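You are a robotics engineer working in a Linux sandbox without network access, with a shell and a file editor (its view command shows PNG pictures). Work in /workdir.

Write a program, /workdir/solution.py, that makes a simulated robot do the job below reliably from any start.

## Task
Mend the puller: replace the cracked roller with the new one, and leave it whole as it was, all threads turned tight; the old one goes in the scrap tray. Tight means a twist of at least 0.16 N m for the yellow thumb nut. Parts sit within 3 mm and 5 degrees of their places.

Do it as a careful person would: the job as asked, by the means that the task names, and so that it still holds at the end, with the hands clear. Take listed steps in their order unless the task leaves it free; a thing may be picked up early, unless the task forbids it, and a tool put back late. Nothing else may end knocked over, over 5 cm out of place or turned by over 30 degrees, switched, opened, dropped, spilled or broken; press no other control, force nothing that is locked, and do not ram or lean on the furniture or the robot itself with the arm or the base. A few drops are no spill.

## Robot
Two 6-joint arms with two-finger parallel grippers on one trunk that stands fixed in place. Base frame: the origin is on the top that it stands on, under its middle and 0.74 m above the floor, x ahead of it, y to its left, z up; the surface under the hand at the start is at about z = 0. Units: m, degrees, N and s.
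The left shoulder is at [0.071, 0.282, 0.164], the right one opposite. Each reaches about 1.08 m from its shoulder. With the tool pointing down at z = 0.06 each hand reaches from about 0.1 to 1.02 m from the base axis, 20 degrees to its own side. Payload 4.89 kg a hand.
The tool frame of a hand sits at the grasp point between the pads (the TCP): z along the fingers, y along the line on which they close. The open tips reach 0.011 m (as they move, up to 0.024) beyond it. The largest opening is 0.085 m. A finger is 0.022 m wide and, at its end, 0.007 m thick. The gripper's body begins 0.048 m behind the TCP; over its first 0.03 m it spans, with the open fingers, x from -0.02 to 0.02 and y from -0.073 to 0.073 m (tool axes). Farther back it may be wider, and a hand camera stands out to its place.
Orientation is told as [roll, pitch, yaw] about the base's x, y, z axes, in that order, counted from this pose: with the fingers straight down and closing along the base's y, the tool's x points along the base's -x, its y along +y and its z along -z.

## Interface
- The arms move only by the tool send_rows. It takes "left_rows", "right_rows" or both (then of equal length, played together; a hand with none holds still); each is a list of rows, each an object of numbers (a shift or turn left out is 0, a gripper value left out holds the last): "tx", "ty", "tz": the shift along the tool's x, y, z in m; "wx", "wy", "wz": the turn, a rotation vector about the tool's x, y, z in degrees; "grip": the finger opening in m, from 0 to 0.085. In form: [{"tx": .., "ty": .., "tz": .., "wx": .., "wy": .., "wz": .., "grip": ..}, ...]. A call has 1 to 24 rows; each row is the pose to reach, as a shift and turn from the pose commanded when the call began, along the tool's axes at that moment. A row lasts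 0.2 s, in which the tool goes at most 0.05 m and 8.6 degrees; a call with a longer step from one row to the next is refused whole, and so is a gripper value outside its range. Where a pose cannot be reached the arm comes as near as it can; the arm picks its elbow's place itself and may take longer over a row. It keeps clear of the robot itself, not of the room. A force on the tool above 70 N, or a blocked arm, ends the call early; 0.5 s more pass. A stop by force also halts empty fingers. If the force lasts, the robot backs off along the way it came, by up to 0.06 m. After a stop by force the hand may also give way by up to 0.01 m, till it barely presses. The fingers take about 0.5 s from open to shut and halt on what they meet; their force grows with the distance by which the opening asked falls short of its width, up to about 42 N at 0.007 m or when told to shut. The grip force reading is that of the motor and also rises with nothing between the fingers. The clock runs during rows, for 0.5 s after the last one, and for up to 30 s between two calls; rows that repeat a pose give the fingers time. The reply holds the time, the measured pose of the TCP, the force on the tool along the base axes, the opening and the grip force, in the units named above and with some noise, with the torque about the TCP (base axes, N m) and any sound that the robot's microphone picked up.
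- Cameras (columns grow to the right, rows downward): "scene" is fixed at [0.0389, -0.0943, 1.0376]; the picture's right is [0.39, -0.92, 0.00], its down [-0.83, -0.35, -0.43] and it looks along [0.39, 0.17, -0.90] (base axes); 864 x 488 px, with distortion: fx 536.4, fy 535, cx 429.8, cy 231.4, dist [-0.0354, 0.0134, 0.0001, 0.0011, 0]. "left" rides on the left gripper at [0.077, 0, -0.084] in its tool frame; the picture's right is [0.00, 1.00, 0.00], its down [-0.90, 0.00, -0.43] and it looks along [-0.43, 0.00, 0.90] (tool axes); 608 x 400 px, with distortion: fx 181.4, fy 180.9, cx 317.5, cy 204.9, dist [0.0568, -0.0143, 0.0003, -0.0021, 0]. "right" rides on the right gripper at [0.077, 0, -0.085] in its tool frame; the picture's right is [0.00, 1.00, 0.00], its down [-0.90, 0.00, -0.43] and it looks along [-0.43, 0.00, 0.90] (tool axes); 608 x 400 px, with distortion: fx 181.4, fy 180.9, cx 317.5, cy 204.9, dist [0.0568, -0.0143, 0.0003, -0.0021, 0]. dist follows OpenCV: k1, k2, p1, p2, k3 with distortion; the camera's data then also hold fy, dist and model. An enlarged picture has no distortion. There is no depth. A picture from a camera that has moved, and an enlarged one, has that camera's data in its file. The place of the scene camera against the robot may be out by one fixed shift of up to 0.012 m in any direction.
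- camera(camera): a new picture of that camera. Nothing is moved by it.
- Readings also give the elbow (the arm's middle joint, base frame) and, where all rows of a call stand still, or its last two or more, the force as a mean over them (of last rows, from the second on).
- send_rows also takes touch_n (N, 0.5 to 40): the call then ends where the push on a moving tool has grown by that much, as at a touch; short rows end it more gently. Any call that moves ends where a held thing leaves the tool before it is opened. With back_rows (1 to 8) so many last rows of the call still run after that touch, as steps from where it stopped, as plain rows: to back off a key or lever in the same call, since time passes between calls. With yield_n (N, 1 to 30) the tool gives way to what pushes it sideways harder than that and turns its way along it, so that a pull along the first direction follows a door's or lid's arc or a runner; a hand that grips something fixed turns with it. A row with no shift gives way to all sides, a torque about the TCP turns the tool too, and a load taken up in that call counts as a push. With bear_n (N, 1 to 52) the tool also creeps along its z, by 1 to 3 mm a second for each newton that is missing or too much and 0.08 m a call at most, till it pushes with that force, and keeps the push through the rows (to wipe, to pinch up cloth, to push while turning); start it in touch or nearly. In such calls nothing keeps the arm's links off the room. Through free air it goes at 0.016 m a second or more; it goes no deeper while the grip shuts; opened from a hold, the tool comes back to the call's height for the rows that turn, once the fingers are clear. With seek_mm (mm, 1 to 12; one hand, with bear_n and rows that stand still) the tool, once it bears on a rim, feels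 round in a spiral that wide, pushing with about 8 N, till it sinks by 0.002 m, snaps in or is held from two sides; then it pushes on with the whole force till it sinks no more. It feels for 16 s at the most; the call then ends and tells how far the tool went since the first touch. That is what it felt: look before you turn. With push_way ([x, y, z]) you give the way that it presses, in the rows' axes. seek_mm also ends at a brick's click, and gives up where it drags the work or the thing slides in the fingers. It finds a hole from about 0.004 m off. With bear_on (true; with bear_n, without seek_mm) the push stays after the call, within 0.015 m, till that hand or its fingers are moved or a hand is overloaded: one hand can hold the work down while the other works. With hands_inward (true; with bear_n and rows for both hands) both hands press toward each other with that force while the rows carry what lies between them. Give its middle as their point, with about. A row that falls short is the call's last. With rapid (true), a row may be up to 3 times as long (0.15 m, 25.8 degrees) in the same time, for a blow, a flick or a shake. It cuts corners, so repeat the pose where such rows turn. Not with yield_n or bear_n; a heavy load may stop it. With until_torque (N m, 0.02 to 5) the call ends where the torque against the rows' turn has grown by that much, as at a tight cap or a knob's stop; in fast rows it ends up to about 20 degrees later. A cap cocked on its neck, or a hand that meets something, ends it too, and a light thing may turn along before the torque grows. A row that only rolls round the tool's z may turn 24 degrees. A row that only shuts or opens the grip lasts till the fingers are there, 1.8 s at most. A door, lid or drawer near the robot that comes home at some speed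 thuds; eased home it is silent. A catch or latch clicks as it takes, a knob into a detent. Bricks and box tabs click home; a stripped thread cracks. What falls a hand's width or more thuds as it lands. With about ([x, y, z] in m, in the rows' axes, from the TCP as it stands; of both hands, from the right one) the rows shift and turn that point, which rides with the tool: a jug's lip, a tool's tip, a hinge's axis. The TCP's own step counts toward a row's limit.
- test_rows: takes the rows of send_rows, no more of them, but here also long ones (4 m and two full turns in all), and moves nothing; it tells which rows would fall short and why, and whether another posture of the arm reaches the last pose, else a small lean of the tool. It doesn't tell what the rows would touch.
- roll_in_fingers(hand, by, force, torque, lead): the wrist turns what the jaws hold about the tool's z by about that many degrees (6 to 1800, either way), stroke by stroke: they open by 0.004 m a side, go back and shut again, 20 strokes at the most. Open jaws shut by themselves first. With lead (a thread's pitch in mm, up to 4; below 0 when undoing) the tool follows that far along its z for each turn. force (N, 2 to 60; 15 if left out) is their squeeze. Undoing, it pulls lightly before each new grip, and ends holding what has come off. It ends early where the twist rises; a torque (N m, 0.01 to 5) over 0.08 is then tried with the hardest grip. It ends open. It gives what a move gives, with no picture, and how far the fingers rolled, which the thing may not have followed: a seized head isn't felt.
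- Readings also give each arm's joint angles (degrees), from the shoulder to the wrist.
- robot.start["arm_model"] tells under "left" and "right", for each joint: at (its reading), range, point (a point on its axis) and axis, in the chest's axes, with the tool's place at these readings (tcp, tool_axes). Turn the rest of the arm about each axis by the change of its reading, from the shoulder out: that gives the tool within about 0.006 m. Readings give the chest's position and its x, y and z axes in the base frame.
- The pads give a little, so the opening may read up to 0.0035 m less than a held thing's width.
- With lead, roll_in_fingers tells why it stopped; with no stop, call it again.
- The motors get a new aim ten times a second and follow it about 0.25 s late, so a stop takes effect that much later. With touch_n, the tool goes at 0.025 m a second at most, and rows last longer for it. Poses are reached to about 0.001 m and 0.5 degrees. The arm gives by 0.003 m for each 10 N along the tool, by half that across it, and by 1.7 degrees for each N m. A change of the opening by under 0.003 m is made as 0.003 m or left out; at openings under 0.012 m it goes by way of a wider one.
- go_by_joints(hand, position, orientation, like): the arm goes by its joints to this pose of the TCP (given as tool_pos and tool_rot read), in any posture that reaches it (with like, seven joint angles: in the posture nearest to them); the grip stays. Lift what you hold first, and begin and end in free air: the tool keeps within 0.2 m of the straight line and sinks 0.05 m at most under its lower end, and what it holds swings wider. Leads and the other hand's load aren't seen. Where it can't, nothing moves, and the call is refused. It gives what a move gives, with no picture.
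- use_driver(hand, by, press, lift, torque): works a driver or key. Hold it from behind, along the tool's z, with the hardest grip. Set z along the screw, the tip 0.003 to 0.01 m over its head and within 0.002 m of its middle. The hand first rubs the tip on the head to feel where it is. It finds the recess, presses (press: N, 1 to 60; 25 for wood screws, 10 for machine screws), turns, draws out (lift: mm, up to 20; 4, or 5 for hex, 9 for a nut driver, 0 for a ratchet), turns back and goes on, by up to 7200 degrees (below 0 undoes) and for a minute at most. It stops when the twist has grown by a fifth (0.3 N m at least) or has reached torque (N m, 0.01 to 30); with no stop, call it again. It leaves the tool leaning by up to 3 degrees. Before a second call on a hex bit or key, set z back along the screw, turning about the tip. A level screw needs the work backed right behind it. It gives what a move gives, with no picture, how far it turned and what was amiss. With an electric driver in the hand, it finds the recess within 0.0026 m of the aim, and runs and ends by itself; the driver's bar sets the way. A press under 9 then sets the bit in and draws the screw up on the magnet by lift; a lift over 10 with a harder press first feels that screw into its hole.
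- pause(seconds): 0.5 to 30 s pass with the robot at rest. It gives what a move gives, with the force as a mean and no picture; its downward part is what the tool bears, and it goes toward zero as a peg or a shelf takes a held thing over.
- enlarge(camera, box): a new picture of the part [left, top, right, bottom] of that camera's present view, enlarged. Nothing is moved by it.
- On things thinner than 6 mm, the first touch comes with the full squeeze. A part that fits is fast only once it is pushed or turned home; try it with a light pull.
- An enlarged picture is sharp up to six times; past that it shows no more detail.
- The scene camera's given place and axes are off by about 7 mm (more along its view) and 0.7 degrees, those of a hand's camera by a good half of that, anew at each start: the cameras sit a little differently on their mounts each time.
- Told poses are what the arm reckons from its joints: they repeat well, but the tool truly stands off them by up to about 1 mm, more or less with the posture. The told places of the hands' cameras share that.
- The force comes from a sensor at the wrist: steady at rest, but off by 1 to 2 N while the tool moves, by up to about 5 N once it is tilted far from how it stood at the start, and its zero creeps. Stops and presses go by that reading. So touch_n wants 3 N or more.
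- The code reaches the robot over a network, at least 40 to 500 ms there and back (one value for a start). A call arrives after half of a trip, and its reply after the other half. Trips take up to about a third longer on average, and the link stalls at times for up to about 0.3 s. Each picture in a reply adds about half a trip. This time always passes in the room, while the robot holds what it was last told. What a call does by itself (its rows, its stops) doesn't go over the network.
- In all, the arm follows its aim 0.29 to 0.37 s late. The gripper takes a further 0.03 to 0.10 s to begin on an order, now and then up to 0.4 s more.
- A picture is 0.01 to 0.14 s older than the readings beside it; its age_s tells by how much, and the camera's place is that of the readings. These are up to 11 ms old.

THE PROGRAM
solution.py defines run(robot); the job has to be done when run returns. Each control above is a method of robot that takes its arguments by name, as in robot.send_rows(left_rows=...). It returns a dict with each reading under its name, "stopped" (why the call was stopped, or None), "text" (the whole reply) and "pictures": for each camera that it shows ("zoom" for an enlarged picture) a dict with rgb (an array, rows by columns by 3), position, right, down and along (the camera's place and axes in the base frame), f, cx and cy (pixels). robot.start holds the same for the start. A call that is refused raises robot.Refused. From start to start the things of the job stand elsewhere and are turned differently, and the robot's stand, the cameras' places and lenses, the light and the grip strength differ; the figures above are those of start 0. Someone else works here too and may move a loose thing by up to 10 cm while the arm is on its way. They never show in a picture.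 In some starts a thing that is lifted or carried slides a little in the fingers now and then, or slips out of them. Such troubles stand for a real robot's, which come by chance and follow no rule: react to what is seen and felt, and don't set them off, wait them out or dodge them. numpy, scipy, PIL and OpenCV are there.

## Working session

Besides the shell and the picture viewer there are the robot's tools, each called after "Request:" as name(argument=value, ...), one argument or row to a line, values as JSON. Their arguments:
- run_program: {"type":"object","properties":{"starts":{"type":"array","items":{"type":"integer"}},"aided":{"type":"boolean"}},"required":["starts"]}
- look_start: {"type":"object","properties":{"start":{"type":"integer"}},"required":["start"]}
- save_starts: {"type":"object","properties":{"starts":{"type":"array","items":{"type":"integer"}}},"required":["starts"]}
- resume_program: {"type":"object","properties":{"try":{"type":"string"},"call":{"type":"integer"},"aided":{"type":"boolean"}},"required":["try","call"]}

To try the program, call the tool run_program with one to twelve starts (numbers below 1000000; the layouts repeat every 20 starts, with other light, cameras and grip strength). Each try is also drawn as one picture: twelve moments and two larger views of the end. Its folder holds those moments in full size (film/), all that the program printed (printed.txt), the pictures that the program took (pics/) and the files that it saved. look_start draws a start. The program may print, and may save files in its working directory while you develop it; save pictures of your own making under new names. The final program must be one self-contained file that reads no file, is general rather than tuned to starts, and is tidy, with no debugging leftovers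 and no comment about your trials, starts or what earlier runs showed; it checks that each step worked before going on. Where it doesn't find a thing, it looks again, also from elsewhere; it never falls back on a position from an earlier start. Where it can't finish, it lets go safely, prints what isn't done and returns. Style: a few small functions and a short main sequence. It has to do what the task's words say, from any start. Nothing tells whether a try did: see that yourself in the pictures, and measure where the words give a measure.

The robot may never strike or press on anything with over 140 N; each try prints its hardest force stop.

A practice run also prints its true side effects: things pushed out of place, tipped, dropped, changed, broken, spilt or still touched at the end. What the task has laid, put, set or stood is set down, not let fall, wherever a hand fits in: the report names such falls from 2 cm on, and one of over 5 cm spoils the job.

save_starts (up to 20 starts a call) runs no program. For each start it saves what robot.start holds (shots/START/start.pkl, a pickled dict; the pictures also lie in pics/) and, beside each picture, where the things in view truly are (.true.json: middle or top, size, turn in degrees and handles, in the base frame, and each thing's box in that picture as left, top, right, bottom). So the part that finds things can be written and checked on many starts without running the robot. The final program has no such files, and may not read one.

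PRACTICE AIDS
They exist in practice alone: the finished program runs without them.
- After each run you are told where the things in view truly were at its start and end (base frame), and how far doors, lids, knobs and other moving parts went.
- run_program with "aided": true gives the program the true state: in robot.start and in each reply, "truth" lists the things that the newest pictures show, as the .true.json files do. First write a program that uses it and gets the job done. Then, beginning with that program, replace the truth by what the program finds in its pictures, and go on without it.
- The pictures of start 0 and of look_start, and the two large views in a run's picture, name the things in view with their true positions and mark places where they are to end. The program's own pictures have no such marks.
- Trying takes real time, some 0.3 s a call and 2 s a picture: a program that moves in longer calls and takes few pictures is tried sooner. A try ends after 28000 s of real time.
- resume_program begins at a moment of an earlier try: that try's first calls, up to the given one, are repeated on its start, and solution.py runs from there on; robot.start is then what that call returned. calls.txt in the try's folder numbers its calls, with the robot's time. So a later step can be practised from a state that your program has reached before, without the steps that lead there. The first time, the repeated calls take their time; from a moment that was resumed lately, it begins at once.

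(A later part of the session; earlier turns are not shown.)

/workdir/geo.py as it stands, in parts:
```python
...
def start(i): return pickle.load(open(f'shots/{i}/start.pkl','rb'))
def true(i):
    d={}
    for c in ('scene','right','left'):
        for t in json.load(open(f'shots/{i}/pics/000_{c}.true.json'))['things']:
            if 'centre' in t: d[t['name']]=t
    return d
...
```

Request:
resume_program(
  try="runs/038_start0",
  call=50,
  aided=true,
)

```text
start 0: the program ran to its end; ended at 442 s after 84 calls; force stops 0; side effects: none; picture: runs/040_start0/film.png
truly, at the start (base frame, m): new roller middle [0.343, 0.23, 0.02], turned 41.0 degrees; guide flange middle [0.3, 0.024, 0.098], turned -90.0 degrees; yellow thumb nut middle [0.3, 0.024, 0.114], turned -90.0 degrees; cracked roller middle [0.3, 0.024, 0.07], turned -90.0 degrees; scrap tray top [0.3, -0.27, 0.004], turned 90.0 degrees; leaflet middle [0.546, -0.043, 0.133], turned -93.0 degrees; thread cone middle [0.453, -0.4, 0.068], turned 3.0 degrees; scrap tray middle [0.3, -0.27, 0.015], turned -90.0 degrees
truly, at the end (base frame, m): new roller middle [0.343, 0.23, 0.02], turned 41.0 degrees; guide flange middle [0.301, 0.024, 0.098], turned -90.0 degrees; yellow thumb nut middle [0.19, 0.03, 0.008], turned 90.0 degrees; cracked roller middle [0.3, 0.024, 0.07], turned -90.0 degrees; scrap tray top [0.3, -0.27, 0.004], turned 90.0 degrees; leaflet middle [0.546, -0.043, 0.133], turned -93.0 degrees; thread cone middle [0.453, -0.4, 0.068], turned 3.0 degrees; scrap tray middle [0.3, -0.27, 0.015], turned -90.0 degrees
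plain mean [-0.0523  0.0815 -0.1592] rms [0.298  0.3414 0.3399] max [0.4052 0.6417 0.749 ]
hold4 mean [-0.3094  0.0154 -0.0387] rms [0.3611 0.2088 0.252 ] max [0.5467 0.2972 0.4819]
hold12 mean [ 0.0293 -0.1585 -0.053 ] rms [0.3362 0.2304 0.2509] max [0.5039 0.4896 0.526 ]
sp1.5x12k4 mean [-0.0748 -0.2377 -0.3756] rms [0.3209 0.3778 0.4556] max [0.5085 0.5496 0.8177]
sp1x16k5 mean [ 0.0951 -0.2242 -0.2831] rms [0.2102 0.3717 0.3939] max [0.3713 0.5399 0.629 ]
sp.6x12k4 mean [-0.2086 -0.2349 -0.0494] rms [0.2455 0.2913 0.3476] max [0.3726 0.5838 0.5327]
sp1.5x20k3 mean [ 0.0197 -0.4056 -0.2   ] rms [0.2037 0.4277 0.2538] max [0.3183 0.7117 0.5384]
[ 0.1 -0.8  0. ]
[ 0.1 -0.8  0. ]
[ 0.1 -0.8  0. ]
[ 0.1 -0.8  0. ]
[ 0.1 -0.8  0. ]
[ 0.1 -0.8  0. ]
[ 0.1 -0.8  0. ]
[ 0.1 -0.8  0. ]
[ 0.1 -0.8  0. ]
[ 0.1 -0.8  0. ]
0 [ 0.1 -0.8  0. ]
1 [ 0.1 -0.8 -0.1]
2 [ 0.1 -0.8  0. ]
3 [ 0.1 -0.8  0. ]
4 [ 0.1 -0.8  0. ]
5 [ 0.1 -0.8  0. ]
6 [ 0.1 -0.8 -0.1]
7 [ 0.9 -0.4 -0.1]
8 [ 0.8 -0.4 -0.1]
9 [ 0.8 -0.4 -0.1]
10 [ 0.8 -0.4  0. ]
11 [ 0.8 -0.4 -0.1]
12 [ 0.8 -0.4 -0.1]
13 [ 0.8 -0.4 -0.1]
14 [ 0.8 -0.4  0. ]
15 [ 0.8 -0.4 -0.1]
```

```bash
cd /workdir; cat runs/040_start0/printed.txt | cut -c1-300
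```

```text
plain mean [-0.0523  0.0815 -0.1592] rms [0.298  0.3414 0.3399] max [0.4052 0.6417 0.749 ]
hold4 mean [-0.3094  0.0154 -0.0387] rms [0.3611 0.2088 0.252 ] max [0.5467 0.2972 0.4819]
hold12 mean [ 0.0293 -0.1585 -0.053 ] rms [0.3362 0.2304 0.2509] max [0.5039 0.4896 0.526 ]
sp1.5x12k4 mean [-0.0748 -0.2377 -0.3756] rms [0.3209 0.3778 0.4556] max [0.5085 0.5496 0.8177]
sp1x16k5 mean [ 0.0951 -0.2242 -0.2831] rms [0.2102 0.3717 0.3939] max [0.3713 0.5399 0.629 ]
sp.6x12k4 mean [-0.2086 -0.2349 -0.0494] rms [0.2455 0.2913 0.3476] max [0.3726 0.5838 0.5327]
sp1.5x20k3 mean [ 0.0197 -0.4056 -0.2   ] rms [0.2037 0.4277 0.2538] max [0.3183 0.7117 0.5384]
[ 0.1 -0.8  0. ]
[ 0.1 -0.8  0. ]
[ 0.1 -0.8  0. ]
[ 0.1 -0.8  0. ]
[ 0.1 -0.8  0. ]
[ 0.1 -0.8  0. ]
[ 0.1 -0.8  0. ]
[ 0.1 -0.8  0. ]
[ 0.1 -0.8  0. ]
[ 0.1 -0.8  0. ]
0 [ 0.1 -0.8  0. ]
1 [ 0.1 -0.8 -0.1]
2 [ 0.1 -0.8  0. ]
3 [ 0.1 -0.8  0. ]
4 [ 0.1 -0.8  0. ]
5 [ 0.1 -0.8  0. ]
6 [ 0.1 -0.8 -0.1]
7 [ 0.9 -0.4 -0.1]
8 [ 0.8 -0.4 -0.1]
9 [ 0.8 -0.4 -0.1]
10 [ 0.8 -0.4  0. ]
11 [ 0.8 -0.4 -0.1]
12 [ 0.8 -0.4 -0.1]
13 [ 0.8 -0.4 -0.1]
14 [ 0.8 -0.4  0. ]
15 [ 0.8 -0.4 -0.1]
```

```bash
cd /workdir && ls && cat lib0.py && cat geo.py && cat mont.py && cat body.py
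```

```text
body.py
geo.py
lib0.py
mont.py
pics
runs
shots
solution.py
start0
v
import time, pickle
import numpy as np, cv2
from scipy.spatial.transform import Rotation as Rot
np.set_printoptions(precision=4,suppress=True,linewidth=200)
DOWN=np.diag([-1.,1,-1])
def rot(yaw=0,pitch=0,roll=0): return Rot.from_euler('xyz',[roll,pitch,yaw],degrees=True).as_matrix()@DOWN
class Arm:
    def __init__(s,robot,hand):
        s.r=robot; s.h=hand; s.last=robot.start; s.sync()
    def pos(s): return np.array(s.last[s.h+'_tool_pos'])
    def ori(s):
        a=s.last[s.h+'_tool_rot']; return rot(a[2],a[1],a[0])
    def sync(s): s.p=s.pos(); s.R=s.ori()
    def g(s,k): return np.array(s.last[s.h+'_'+k])
    def row(s,p,R,grip=None):
        t=s.R.T@(p-s.p); w=Rot.from_matrix(s.R.T@R).as_rotvec(degrees=True)
        d=dict(zip(('tx','ty','tz','wx','wy','wz'),map(float,[*t,*w])))
        if grip is not None: d['grip']=float(grip)
        return d
    def path(s,p,R,step=0.045,astep=8):
        w=Rot.from_matrix(s.R.T@R).as_rotvec()
        n=max(1,int(np.ceil(max(np.linalg.norm(p-s.p)/step,np.degrees(np.linalg.norm(w))/astep))))
        return [(s.p+(p-s.p)*k/n,s.R@Rot.from_rotvec(w*k/n).as_matrix()) for k in range(1,n+1)]
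    def move(s,p=None,R=None,grip=None,step=0.045,astep=8,hold=0,**kw):
        p=s.p if p is None else np.array(p,float); R=s.R if R is None else R
        P=s.path(p,R,step,astep); P+= [P[-1]]*hold
        while P:
            c,P=P[:24],P[24:]
            s.last=s.r.send_rows(**{s.h+'_rows':[s.row(a,b,grip) for a,b in c]},**kw)
            s.p,s.R=c[-1]
            if 'out of reach' in s.last['text']:
                s.show('SHORT'); raise RuntimeError('short')
            if s.last['stopped']:
                s.sync(); break
        return s.last
    def test(s,p,R):
        return s.r.test_rows(**{s.h+'_rows':[s.row(np.array(p,float),R)]})
    def show(s,tag=''):
        l=s.last;h=s.h
        print(tag,'t',l['time'],'pos',l[h+'_tool_pos'],l[h+'_tool_rot'],'F',l[h+'_force'],'T',l[h+'_torque'],'op',l[h+'_opening'],l[h+'_gripper_force'],'J',l[h+'_joint angles'],'stop',l['stopped'])
        extra=[x for x in l['text'].split('\n') if not x.startswith(('left_','right_','time','chest','left joints','right joints','head pan','stopped'))]
        if extra: print('    ',extra)
def truth(r,name):
    for t in r['truth']:
        if t['name']==name and 'centre' in t: return t
def project(p,X):
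    A=np.array([p['right'],p['down'],p['along']]); c=(np.array(X,float).reshape(-1,3)-p['position'])@A.T
    K=np.array([[p['f'],0,p['cx']],[0,p.get('fy',p['f']),p['cy']],[0,0,1.]])
    return cv2.projectPoints(c,np.zeros(3),np.zeros(3),K,np.array(p.get('dist',[0]*5),float))[0].reshape(-1,2)
def zoom(robot,cam,X,half=0.05,full=None):
    p=full or robot.camera(camera=cam)['pictures'][cam]
    u,v=project(p,X)[0]; r=p['f']*half/((np.array(X)-p['position'])@p['along'])
    r=max(r,33)
    z=robot.enlarge(camera=cam,box=[int(max(0,u-r)),int(max(0,v-r)),int(min(607,u+r)),int(min(399,v+r))])
    return z['pictures']['zoom']
def tr(r):
    for t in r['truth']:
        if t['name'] in ('new roller','guide flange','yellow thumb nut','cracked roller'): print('    ',t['name'],t['centre'],t['yaw'],t['tilt'])

def look(robot,cam,X,half=0.04):
    r=robot.camera(camera=cam); tr(r)
    zoom(robot,cam,X,half,r['pictures'][cam])
def rep(robot,L,tag):
    L.last=robot.pause(seconds=0.5)
    r=robot.camera(camera=L.h)
    print(tag,L.g('tool_pos'),L.g('tool_rot'),L.g('torque')[2],L.g('force')[2],[ (t['centre'][2],t['yaw']) for t in r['truth'] if t['name'] in('yellow thumb nut','guide flange')])
def yawof(L): return L.g('tool_rot')[2]
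def screw_on(robot,L):
    S=np.array([0.3,0.024,0])
    L.move([L.p[0],L.p[1],0.13],step=0.003,touch_n=4); L.show('nut on'); rep(robot,L,'on')
    for k in range(6):
        L.last=robot.roll_in_fingers(hand=L.h,by=1800,force=30,lead=1.25,torque=0.25); L.show('roll'); L.sync()
        st=L.last['stopped']; rep(robot,L,'rolled')
        if st: break
    L.move(grip=0); rep(robot,L,'shut')
    y=yawof(L)
    for d in (1,2,3,4,6,10,20,30,20,10,5,0,-3,-6,-9):
        L.move(R=rot(y+d)); rep(robot,L,d)
S=np.array([0.3,0.024])
def at(xy,z): return [xy[0],xy[1],z]
def pick(L,xy,z,yaw,op,up=0.18):
    L.move(at(L.p,max(up,L.p[2]))); L.move(at(xy,up),rot(yaw),grip=op); L.move(at(xy,z),hold=1); L.move(grip=0); L.show('grip'); L.move(at(xy,up),step=0.02)
def place(L,xy,z,yaw,op,up=0.18,t=4):
    L.move(at(xy,up),rot(yaw)); L.move(at(xy,z+0.008)); L.move(at(xy,z-0.005),step=0.004,touch_n=t); L.show('placed'); L.move(grip=op); L.move(at(xy,up))
def st(robot,L,tag):
    r=robot.camera(camera='left')
    print(tag,L.g('tool_pos'),L.g('force')[2],L.g('torque')[2],[(t['centre'],t['yaw']) for t in r['truth'] if t['name'] in('guide flange','yellow thumb nut')],[x for x in L.last['text'].split('\n') if 'sound' in x or 'hear' in x])
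def screw_test(robot,L):
    L.move(at(S,0.18)); L.move(at(S,0.152))
    L.move([L.p[0],L.p[1],0.13],step=0.003,touch_n=4); st(robot,L,'on')
    for k in range(2):
        L.last=robot.roll_in_fingers(hand=L.h,by=1000,force=30,lead=1.25,torque=0.25); L.sync(); st(robot,L,'rolled')
    z=L.p[2]
    for y in (-100,0,110): L.move(at(S,z),rot(y))
    L.move(grip=0); st(robot,L,'shut')
    for y in list(range(90,-101,-38))+list(range(-106,-215,-6)):
        L.move(at(S,z-0.00125*(110-y)/360),rot(y),astep=4); st(robot,L,y)
        if L.g('torque')[2]>0.3: break
    for d in (1,2,4,8,16,24,32):
        L.move(R=rot(y+d),astep=4); st(robot,L,y+d)
def fine(L,p,tol=0.00015,axes=(0,1)):
    p=np.array(p,float); log=[]
    for k in range(12):
        e=p-L.pos(); m=np.zeros(3); m[list(axes)]=1; e*=m; log.append(np.round(e*1000,1).tolist())
        if np.abs(e).max()<tol: break
        L.move(L.p+0.8*e)
    print('fine',log,'cmd',(L.p-p)*1000)
import pickle,json,numpy as np,cv2
np.set_printoptions(precision=4,suppress=True,linewidth=200)
def start(i): return pickle.load(open(f'shots/{i}/start.pkl','rb'))
def true(i):
    d={}
    for c in ('scene','right','left'):
        for t in json.load(open(f'shots/{i}/pics/000_{c}.true.json'))['things']:
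            if 'centre' in t: d[t['name']]=t
    return d
def load(path):
    p=json.load(open(path.replace('.png','.json')))
    for k in ('position','right','down','along'): p[k]=np.array(p[k])
    p['rgb']=cv2.imread(path)[:,:,::-1].copy(); return p
def K(p): return np.array([[p['f'],0,p['cx']],[0,p.get('fy',p['f']),p['cy']],[0,0,1.]])
def D(p): return np.array(p.get('dist',[0]*5),float)
def A(p): return np.array([p['right'],p['down'],p['along']])
def ray(p,uv):
    n=cv2.undistortPoints(np.array(uv,float).reshape(-1,1,2),K(p),D(p)).reshape(-1,2)
    return np.c_[n,np.ones(len(n))]@A(p)
def onz(p,uv,z):
    d=ray(p,uv); return p['position']+d*((z-p['position'][2])/d[:,2])[:,None]
def proj(p,X):
    c=(np.array(X,float).reshape(-1,3)-p['position'])@A(p).T
    return cv2.projectPoints(c,np.zeros(3),np.zeros(3),K(p),D(p))[0].reshape(-1,2)
def ortho(p,x0,x1,y0,y1,z,res):
    xs=np.arange(x1,x0,-res); ys=np.arange(y1,y0,-res)
    X,Y=np.meshgrid(xs,ys,indexing='ij'); P=np.c_[X.ravel(),Y.ravel(),np.full(X.size,z)]
    c=(P-p['position'])@A(p).T
    uv=proj(p,P); bad=(c[:,2]<=0.01)|(np.hypot(c[:,0],c[:,1])>2.1*c[:,2]); uv[bad]=-10
    uv=uv.reshape(*X.shape,2).astype(np.float32)
    return cv2.remap(p['rgb'],uv[...,0],uv[...,1],cv2.INTER_LINEAR)
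import sys, cv2, numpy as np
def mont(files,out,cols=2,scale=1.0,labels=None):
    ims=[cv2.imread(f) if isinstance(f,str) else f for f in files]
    ims=[cv2.resize(i,None,fx=scale,fy=scale,interpolation=cv2.INTER_AREA if scale<1 else cv2.INTER_CUBIC) for i in ims]
    h=max(i.shape[0] for i in ims); w=max(i.shape[1] for i in ims)
    rows=(len(ims)+cols-1)//cols
    M=np.zeros((rows*h,cols*w,3),np.uint8)
    for k,i in enumerate(ims):
        r,c=divmod(k,cols); M[r*h:r*h+i.shape[0],c*w:c*w+i.shape[1]]=i
        l=labels[k] if labels else (files[k][-28:] if isinstance(files[k],str) else str(k))
        cv2.putText(M,l,(c*w+4,r*h+14),0,0.45,(0,255,0),1)
    cv2.imwrite(out,M)
if __name__=='__main__':
    mont(sys.argv[4:],sys.argv[1],int(sys.argv[2]),float(sys.argv[3]))
def rows(L,P,**kw):
    L.last=L.r.send_rows(left_rows=[L.row(p,L.R) for p in P],**kw); L.p=P[-1]
def run(robot):
    L=Arm(robot,'left'); rng=np.random.default_rng(0)
    L.move(at(S,0.15),rot(-90),grip=0.05)
    def spiral(T,r,n,k,hold=1,dz=0): return [T+r*(1-i/n)*np.array([np.cos(i*2*np.pi/k),np.sin(i*2*np.pi/k),dz*np.cos(i*2*np.pi/k+1)]) for i in range(n)]+[T]*hold
    M={'plain':lambda T:[T],'hold4':lambda T:[T]*5,'hold12':lambda T:[T]*12,'sp1.5x12k4':lambda T:spiral(T,.0015,12,4),'sp1x16k5':lambda T:spiral(T,.001,16,5),'sp.6x12k4':lambda T:spiral(T,.0006,12,4),'sp1.5x20k3':lambda T:spiral(T,.0015,20,3,dz=1)}
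    for name,f in M.items():
        E=[]
        for k in range(8):
            T=np.array([0.3,0.024,0.15])+rng.uniform(-1,1,3)*0.004
            rows(L,f(T)); E.append((L.pos()-T)*1000)
        E=np.array(E); print(name,'mean',E.mean(0),'rms',np.sqrt((E**2).mean(0)),'max',np.abs(E).max(0))
    T=np.array([0.3,0.024,0.15]); rows(L,[T])
    for k in range(10): L.last=robot.pause(seconds=1); print((L.pos()-T)*1000)
    for k in range(16): rows(L,[T+[0.0001*k,0,0]]); print(k,(L.pos()-T)*1000)
```

View /workdir/start0/pics/000_scene.png

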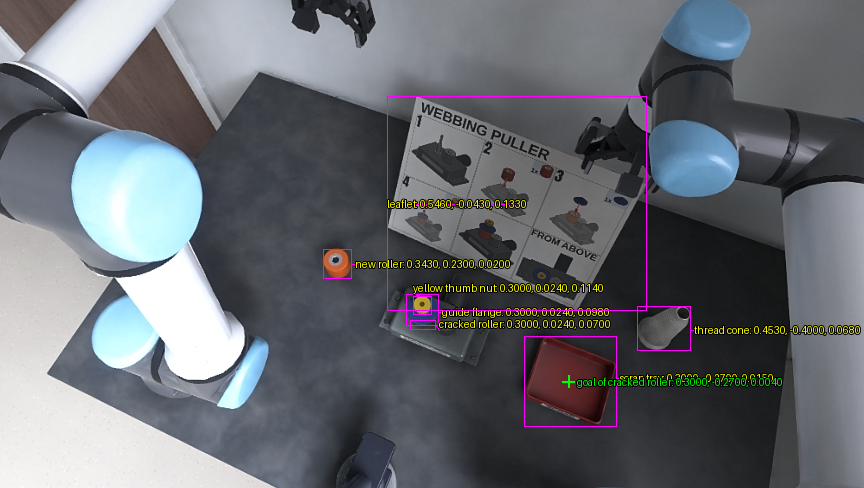

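```bash
cd /workdir && ls runs | tr '\n' ' '; ls runs/004_start0/pics runs/018_start0/pics runs/019_start0/pics runs/038_start0/pics | grep png | tr '\n' ' '; python3 -c "
from geo import *
for i in range(20):
    if i==6: continue
    t=true(i); s=start(i)
    print(i,' '.join(f\"{k[:9]}{np.round(v['centre'][:2],3).tolist()}y{v['yaw']:.0f}\" for k,v in t.items() if k in('yellow thumb nut','new roller','scrap tray','leaflet')), s['left_tool_pos'],s['right_tool_pos'])
"; cat shots/0/pics/000_scene.true.json | head -150
```

```text
002_start16 003_start11 003_start17 003_start18 004_start0 005_start0 006_start0 007_start0 008_start0 009_start0 010_start0 011_start0 012_start0 013_start0 014_start0 015_start0 016_start0 017_start0 018_start0 019_start0 020_start0 021_start0 022_start0 023_start0 024_start0 025_start0 026_start0 027_start0 028_start0 029_start0 030_start0 031_start0 032_start0 033_start0 034_start0 035_start0 036_start0 037_start0 038_start0 039_start0 040_start0 000_left.png 000_right.png 000_scene.png 005_left.png 006_zoom.png 008_left.png 009_zoom.png 012_left.png 013_zoom.png 016_left.png 017_zoom.png 021_left.png 022_zoom.png 025_left.png 026_zoom.png 029_left.png 030_zoom.png 033_left.png 034_zoom.png 056_left.png 057_zoom.png 080_left.png 081_zoom.png 084_left.png 085_zoom.png 089_left.png 090_zoom.png 098_left.png 099_zoom.png 103_left.png 104_zoom.png 111_left.png 113_zoom.png 117_left.png 121_left.png 125_left.png 129_left.png 132_left.png 135_left.png 138_left.png 141_left.png 144_left.png 147_left.png 150_left.png 153_left.png 156_left.png 159_left.png 163_left.png 166_left.png 169_left.png 172_left.png 175_left.png 178_left.png 098_left.png 099_zoom.png 103_left.png 104_zoom.png 111_left.png 112_zoom.png 117_left.png 121_left.png 125_left.png 129_left.png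 132_left.png 135_left.png 138_left.png 141_left.png 144_left.png 147_left.png 150_left.png 153_left.png 156_left.png 159_left.png 163_left.png 166_left.png 169_left.png 172_left.png 175_left.png 178_left.png 055_left.png 056_zoom.png 058_left.png 060_left.png 062_left.png 063_zoom.png 073_left.png 076_left.png 079_left.png 084_left.png 086_left.png 088_left.png 090_left.png 093_left.png 095_left.png 097_left.png 099_left.png 101_left.png 103_left.png 105_left.png 107_left.png 109_left.png 111_left.png 113_left.png 115_left.png 117_left.png 119_left.png 121_left.png 123_left.png 126_left.png 128_left.png 130_left.png 132_left.png 134_left.png 0 new rolle[0.343, 0.23]y41 yellow th[0.3, 0.024]y-90 leaflet[0.546, -0.043]y-93 scrap tra[0.3, -0.27]y-90 [0.6493, 0.3336, 0.3176] [0.5253, -0.1978, 0.3516]
1 new rolle[0.373, 0.108]y21 yellow th[0.25, 0.074]y-90 leaflet[0.54, -0.061]y-89 scrap tra[0.25, -0.22]y-90 [0.5168, 0.2179, 0.3944] [0.4646, -0.0979, 0.3757]
2 new rolle[0.18, 0.127]y170 yellow th[0.3, 0.024]y-90 leaflet[0.546, 0.105]y-80 scrap tra[0.3, -0.27]y-90 [0.4525, 0.1442, 0.3984] [0.5156, -0.2215, 0.3857]
3 new rolle[0.215, 0.143]y-180 yellow th[0.25, -0.026]y-90 leaflet[0.571, 0.042]y-91 [0.5896, 0.1551, 0.3175] [0.6142, -0.411, 0.3026]
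4 new rolle[0.244, 0.246]y52 yellow th[0.3, 0.074]y-90 leaflet[0.564, -0.008]y-106 scrap tra[0.3, -0.22]y-90 [0.4987, 0.2578, 0.3663] [0.4656, -0.0959, 0.3657]
5 new rolle[0.138, 0.084]y-60 yellow th[0.25, 0.074]y-90 leaflet[0.504, 0.08]y-94 [0.6412, 0.4339, 0.3241] [0.5243, -0.1998, 0.3917]
7 new rolle[0.333, 0.173]y-170 yellow th[0.25, 0.074]y-90 leaflet[0.494, 0.081]y-85 scrap tra[0.25, -0.22]y-90 [0.5205, 0.3265, 0.3561] [0.535, -0.1701, 0.3418]
8 new rolle[0.387, 0.253]y10 yellow th[0.3, 0.124]y-90 leaflet[0.547, 0.197]y-94 scrap tra[0.3, -0.17]y-90 [0.4824, 0.4422, 0.4017] [0.4727, -0.042, 0.3712]
9 new rolle[0.18, 0.023]y49 yellow th[0.3, 0.074]y-90 leaflet[0.516, 0.104]y-95 scrap tra[0.3, -0.22]y-90 [0.6564, 0.3761, 0.3119] [0.5274, -0.1908, 0.3782]
10 new rolle[0.213, 0.344]y154 yellow th[0.3, 0.074]y-90 leaflet[0.545, -0.027]y-77 [0.5332, 0.3702, 0.346] [0.4702, -0.0661, 0.4012]
11 new rolle[0.05, 0.21]y-44 yellow th[0.2, -0.026]y-90 leaflet[0.496, -0.183]y-90 [0.5583, 0.0581, 0.3427] [0.5127, -0.2813, 0.3432]
12 new rolle[0.356, 0.154]y98 yellow th[0.25, 0.124]y-90 leaflet[0.55, 0.163]y-94 scrap tra[0.25, -0.17]y-90 [0.5313, 0.3883, 0.381] [0.4675, -0.084, 0.3576]
13 new rolle[0.214, 0.107]y37 yellow th[0.3, 0.124]y-90 leaflet[0.551, 0.053]y-85 scrap tra[0.3, -0.17]y-90 [0.576, 0.3428, 0.3561] [0.4696, -0.0701, 0.3937]
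14 new rolle[0.307, 0.069]y44 yellow th[0.2, 0.024]y-90 leaflet[0.503, 0.061]y-86 scrap tra[0.2, -0.27]y-90 [0.5387, 0.1546, 0.367] [0.4712, -0.3038, 0.3232]
15 new rolle[0.334, 0.259]y-11 yellow th[0.3, 0.074]y-90 leaflet[0.547, 0.006]y-106 [0.4787, 0.2924, 0.4056] [0.466, -0.0896, 0.409]
16 new rolle[0.226, 0.198]y-98 yellow th[0.3, 0.024]y-90 leaflet[0.532, 0.093]y-91 scrap tra[0.3, -0.27]y-90 [0.5108, 0.2327, 0.3136] [0.4979, -0.259, 0.3791]
17 new rolle[0.104, 0.051]y-65 yellow th[0.2, 0.024]y-90 leaflet[0.462, -0.118]y-100 [0.5229, 0.2025, 0.3739] [0.4846, -0.2824, 0.3711]
18 new rolle[0.163, 0.274]y131 yellow th[0.15, 0.124]y-90 leaflet[0.415, -0.008]y-93 [0.5188, 0.5981, 0.3239] [0.4743, 0.0137, 0.3954]
19 new rolle[0.248, 0.218]y109 yellow th[0.3, -0.026]y-90 leaflet[0.531, -0.039]y-96 scrap tra[0.3, -0.32]y-90 [0.4652, 0.0934, 0.3531] [0.5165, -0.3207, 0.3909]
{"time_s": 0.0, "things": [{"name": "new roller", "centre": [0.343, 0.23, 0.02], "size": [0.05, 0.05, 0.04], "yaw": 41.0, "tilt": 0, "foot_top_z": [0.0, 0.04], "box": [323, 249, 351, 278]}, {"name": "guide flange", "centre": [0.3, 0.024, 0.098], "size": [0.058, 0.058, 0.016], "yaw": -90.0, "tilt": 0, "foot_top_z": [0.09, 0.106], "box": [406, 294, 438, 325]}, {"name": "yellow thumb nut", "centre": [0.3, 0.024, 0.114], "size": [0.03, 0.03, 0.016], "yaw": -90.0, "tilt": 0, "foot_top_z": [0.106, 0.122], "box": [413, 296, 431, 314]}, {"name": "cracked roller", "centre": [0.3, 0.024, 0.07], "size": [0.05, 0.05, 0.04], "yaw": -90.0, "tilt": 0, "foot_top_z": [0.05, 0.09], "box": [410, 320, 435, 329]}, {"name": "scrap tray", "top": [0.3, -0.27, 0.004], "size": [0.11, 0.11], "yaw": 90.0}, {"name": "leaflet", "centre": [0.546, -0.043, 0.133], "size": [0.42, 0.193, 0.265], "yaw": -93.0, "tilt": 0, "foot_top_z": [0.0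, 0.265], "box": [387, 96, 646, 310]}, {"name": "thread cone", "centre": [0.453, -0.4, 0.068], "size": [0.066, 0.066, 0.135], "yaw": 3.0, "tilt": 0, "foot_top_z": [0.0, 0.135], "box": [637, 306, 690, 350]}, {"name": "scrap tray", "centre": [0.3, -0.27, 0.015], "size": [0.14, 0.12, 0.03], "yaw": -90.0, "tilt": 0, "foot_top_z": [0.0, 0.03], "box": [524, 336, 616, 426]}]}
```

```bash
cd /workdir && python3 mont.py v/a.png 3 0.85 runs/004_start0/pics/{005_left,006_zoom,009_zoom,013_zoom,017_zoom,022_zoom,026_zoom,030_zoom,034_zoom}.png; ls runs/018_start0/pics | grep zoom.png; python3 mont.py v/b.png 3 0.85 $(ls runs/018_start0/pics/*zoom.png | head -9)
```

```text
057_zoom.png
081_zoom.png
085_zoom.png
090_zoom.png
099_zoom.png
104_zoom.png
113_zoom.png
```

View /workdir/v/a.png

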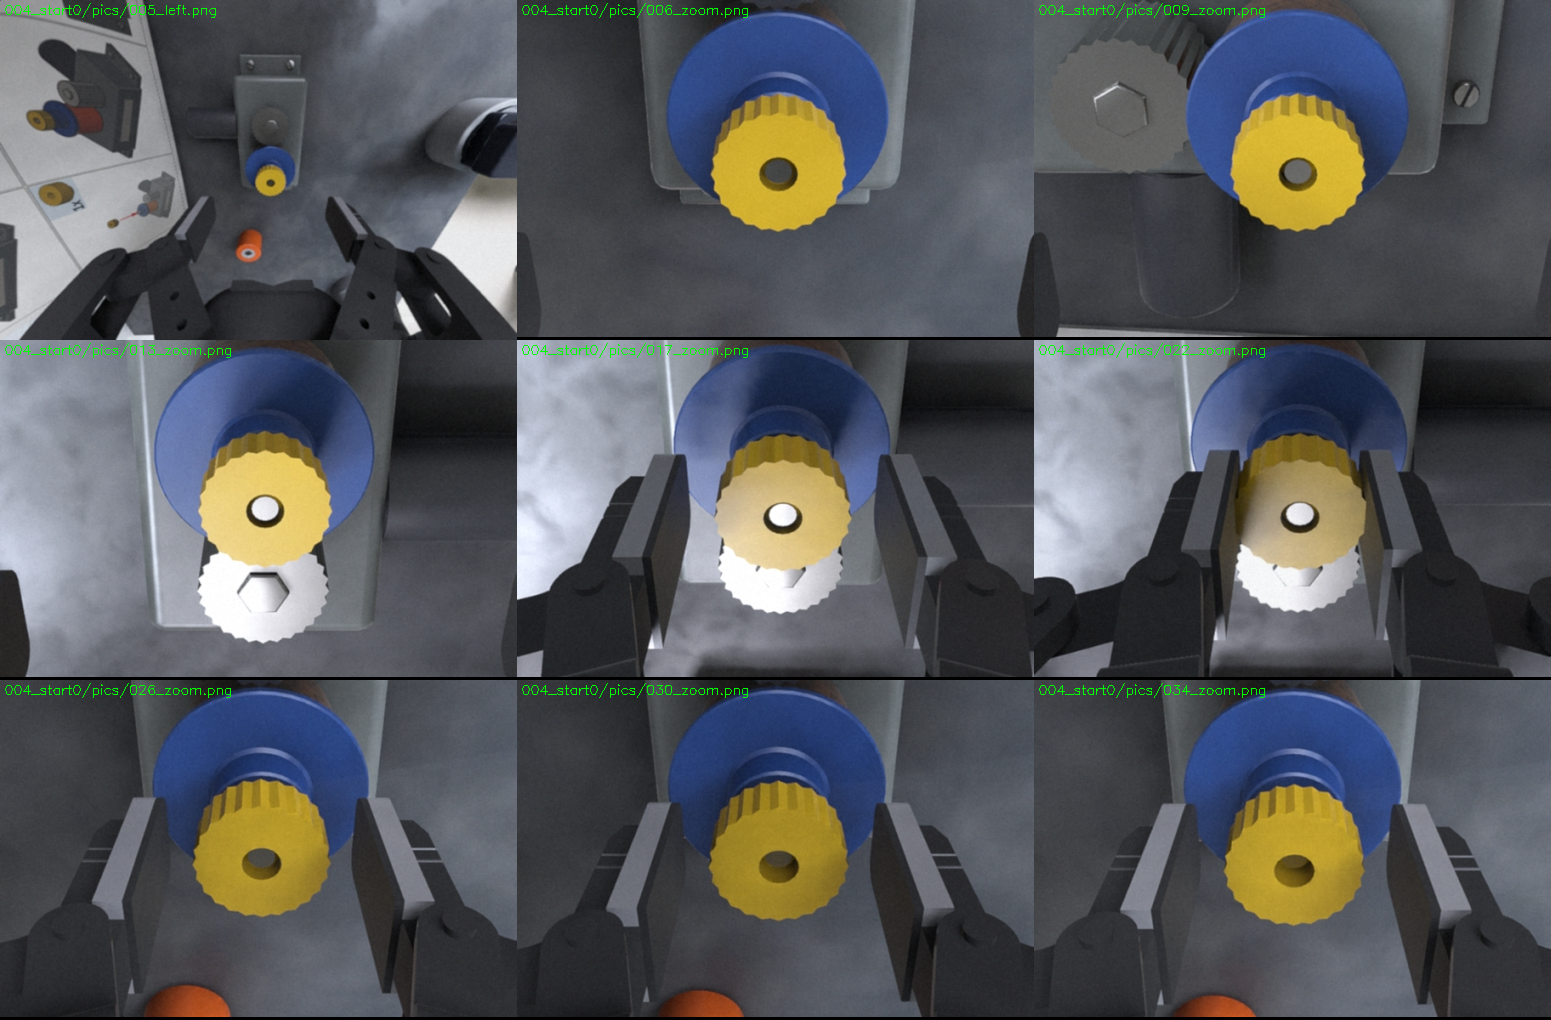

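View /workdir/v/b.png

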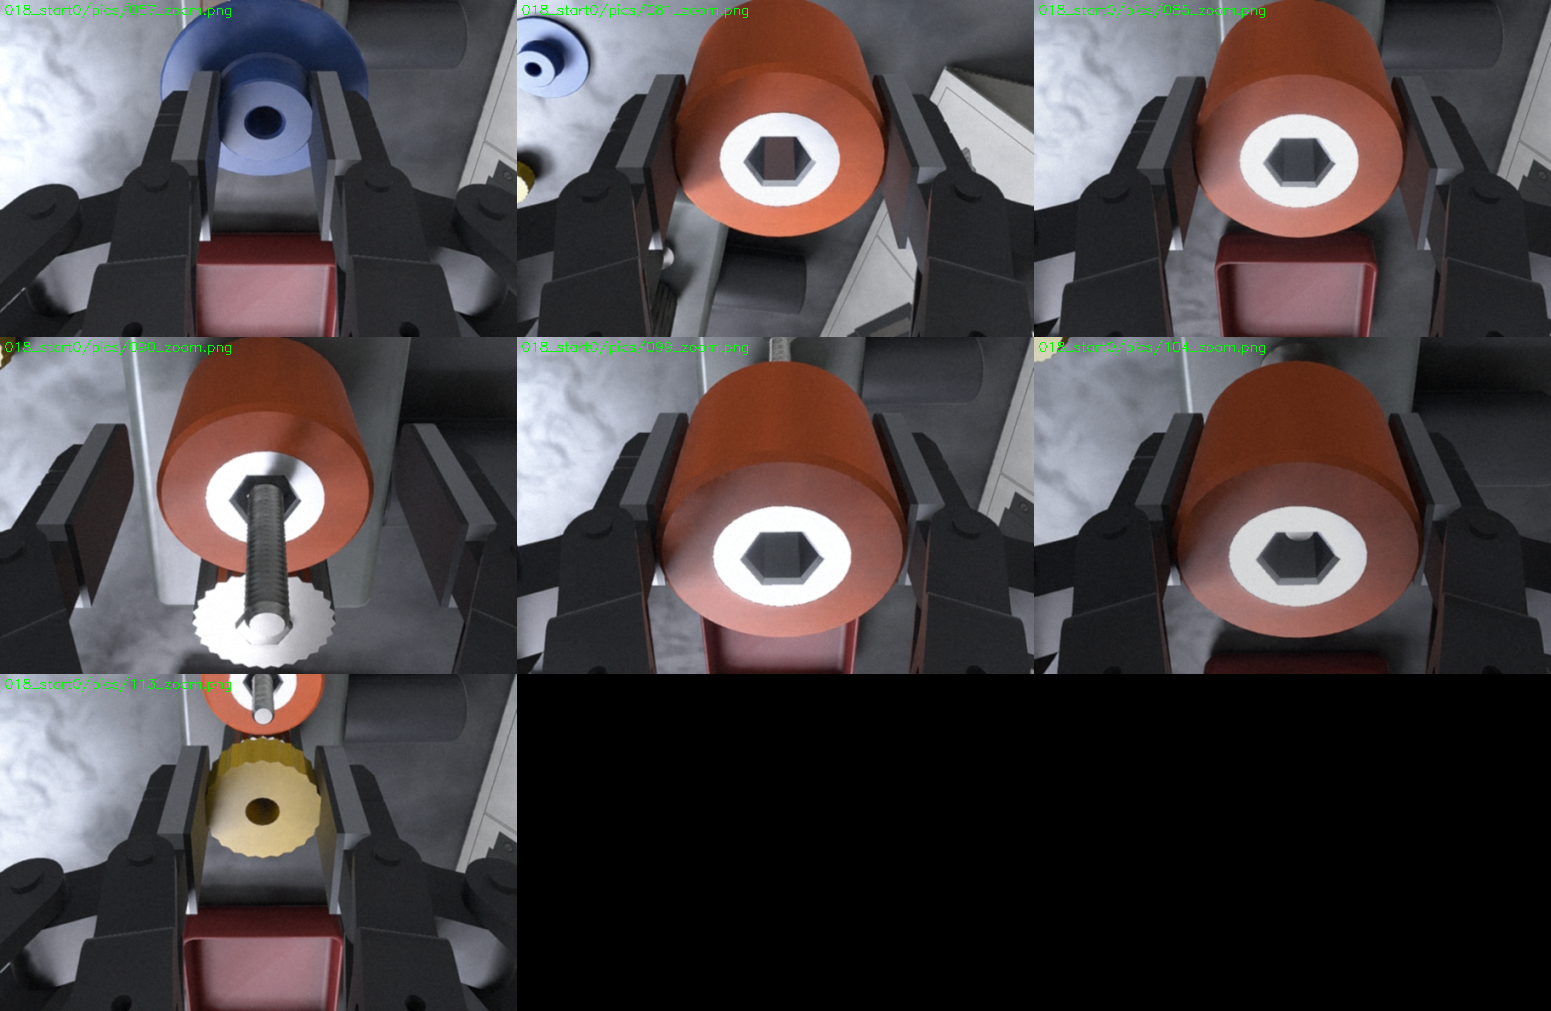

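```bash
cd /workdir && cat > lib1.py <<'EOF'
import pickle
import cv2
import numpy as np
from scipy.spatial.transform import Rotation
np.set_printoptions(precision=4,suppress=True,linewidth=200)

def axes(pose):
    return Rotation.from_euler("xyz", pose[3:], degrees=True).as_matrix() @ np.diag([-1.0, 1.0, -1.0])

def pose_at(xy, z, yaw=0.0, lean=0.0):
    return np.array([xy[0], xy[1], z, 0.0, lean, yaw])

class Arm:
    def __init__(self, robot, side):
        self.robot, self.side, self.reply = robot, side, robot.start
        self.aim = self.pose()
    def read(self, name):
        return np.array(self.reply[f"{self.side}_{name}"], float)
    def pose(self):
        pose, joints = np.r_[self.read("tool_pos"), self.read("tool_rot")], self.read("joint angles")
        wound = (joints[6] - joints[0]) * (1 if self.side == "left" else -1)
        pose[5] += 360 * round((wound - pose[5]) / 360)
        return pose
    def rows(self, poses, **more):
        frame = axes(self.aim)
        steps = [np.r_[(p[:3] - self.aim[:3]) @ frame, Rotation.from_matrix(frame.T @ axes(p)).as_rotvec(degrees=True)] for p in poses]
        return {f"{self.side}_rows": [dict(zip(("tx", "ty", "tz", "wx", "wy", "wz"), s.tolist()), **more) for s in steps]}
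    def reaches(self, *poses):
        self.tested=self.robot.test_rows(**self.rows(poses))["text"]
        return "every row is in reach" in self.tested
    def move(self, goal, step=0.04, grip=None, **guard):
        change = goal - self.aim
        count = int(max(np.linalg.norm(change[:3]) / step, np.abs(change[3:]).sum() / 8)) + 1
        path = np.linspace(self.aim, goal, count + 1)[1:]
        more = {} if grip is None else {"grip": grip}
        for part in np.array_split(path, (count + 15) // 16):
            self.reply = self.robot.send_rows(**self.rows(part, **more), **guard)
            if self.reply["stopped"] or "out of reach" in self.reply["text"]:
                self.aim = self.pose(); self.show('STOP')
                return False
            self.aim = part[-1].copy()
        return True
    def show(s,tag=''):
        l=s.reply;h=s.side
        print(tag,h,'t',l['time'],'pos',l[h+'_tool_pos'],l[h+'_tool_rot'],'F',l[h+'_force'],'T',l[h+'_torque'],'op',l[h+'_opening'],l[h+'_gripper_force'],'J',l[h+'_joint angles'],'stop',l['stopped'])
        extra=[x for x in l['text'].split('\n') if not x.startswith(('left_','right_','time','chest','left joints','right joints','head pan','stopped'))]
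        if extra: print('    ',extra)
TRUTH={}
def note(r):
    for t in r.get('truth',[]):
        if 'centre' in t: TRUTH[t['name']]=t
    return r
def project(p,X):
    A=np.array([p['right'],p['down'],p['along']]); c=(np.array(X,float).reshape(-1,3)-p['position'])@A.T
    K=np.array([[p['f'],0,p['cx']],[0,p.get('fy',p['f']),p['cy']],[0,0,1.]])
    return cv2.projectPoints(c,np.zeros(3),np.zeros(3),K,np.array(p.get('dist',[0]*5),float))[0].reshape(-1,2)
DATA=[]
def shot(arm,tag,X=None,half=0.04):
    r=note(arm.robot.camera(camera=arm.side)); p=r['pictures'][arm.side]; z=None
    if X is not None:
        u,v=project(p,X)[0]; k=max(p['f']*half/((np.array(X)-p['position'])@p['along']),33)
        z=arm.robot.enlarge(camera=arm.side,box=[int(max(0,u-k)),int(max(0,v-k)),int(min(607,u+k)),int(min(399,v+k))])['pictures']['zoom']
    DATA.append(dict(tag=tag,side=arm.side,pose=arm.pose(),full=p,zoom=z,truth=dict(TRUTH),X=X))
def dump(): pickle.dump(DATA,open('data.pkl','wb'))
EOF
cat > body.py <<'EOF'
def run(robot):
    note(robot.start)
    L,R=Arm(robot,'left'),Arm(robot,'right')
    R.move(pose_at(R.aim,max(R.aim[2],0.36))); R.move(pose_at((0.5,-0.29),0.40)); R.show('park')
    L.move(pose_at(L.aim,max(L.aim[2],0.36)))
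    for xy in ((0.27,0.22),(0.27,-0.05)):
        L.move(pose_at(xy,0.34)); shot(L,'survey')
    S=np.array(TRUTH['yellow thumb nut']['centre'][:2]); N=np.r_[S,0.122]
    T=S+[0,-0.294]
    for yaw in (-90,-45,0,45,90):
        print('left tray',yaw,[L.reaches(pose_at(T,0.19,yaw,l),pose_at(T,0.042,yaw,l)) for l in (0,)],L.tested[:200])
    for yaw,z,d in ((-90,0.24,(0,0)),(-90,0.16,(0,0)),(0,0.16,(0,0)),(0,0.19,(0,0.05)),(0,0.19,(0,-0.05)),(90,0.24,(0,0)),(90,0.16,(0,0))):
        L.move(pose_at(S+d,z,yaw)); shot(L,'nut',N,0.035)
    for yaw in (90,0,-90):
        L.move(pose_at(S,0.16,yaw),grip=0.045); L.move(pose_at(S,0.133,yaw)); L.move(L.aim,grip=0.0); L.move(L.aim); L.show('felt'); shot(L,'felt',N,0.035); L.move(L.aim,grip=0.045); L.move(pose_at(S,0.16,yaw))
    L.move(pose_at(S,0.19,-90),grip=0.085)
    P=np.array(TRUTH['new roller']['centre'][:2])
    for yaw,z in ((0,0.19),(-60,0.16)):
        ok=L.move(pose_at(P,z,yaw)); shot(L,'roller',np.r_[P,0.04],0.045)
    for yaw in range(-150,151,30):
        print('left roller',yaw,[int(L.reaches(pose_at(P,0.15,yaw,l),pose_at(P,0.038,yaw,l))) for l in (0,-15,15,-30,30)])
    dump()
EOF
cat lib1.py body.py > solution.py
```

```text
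(no output)
```

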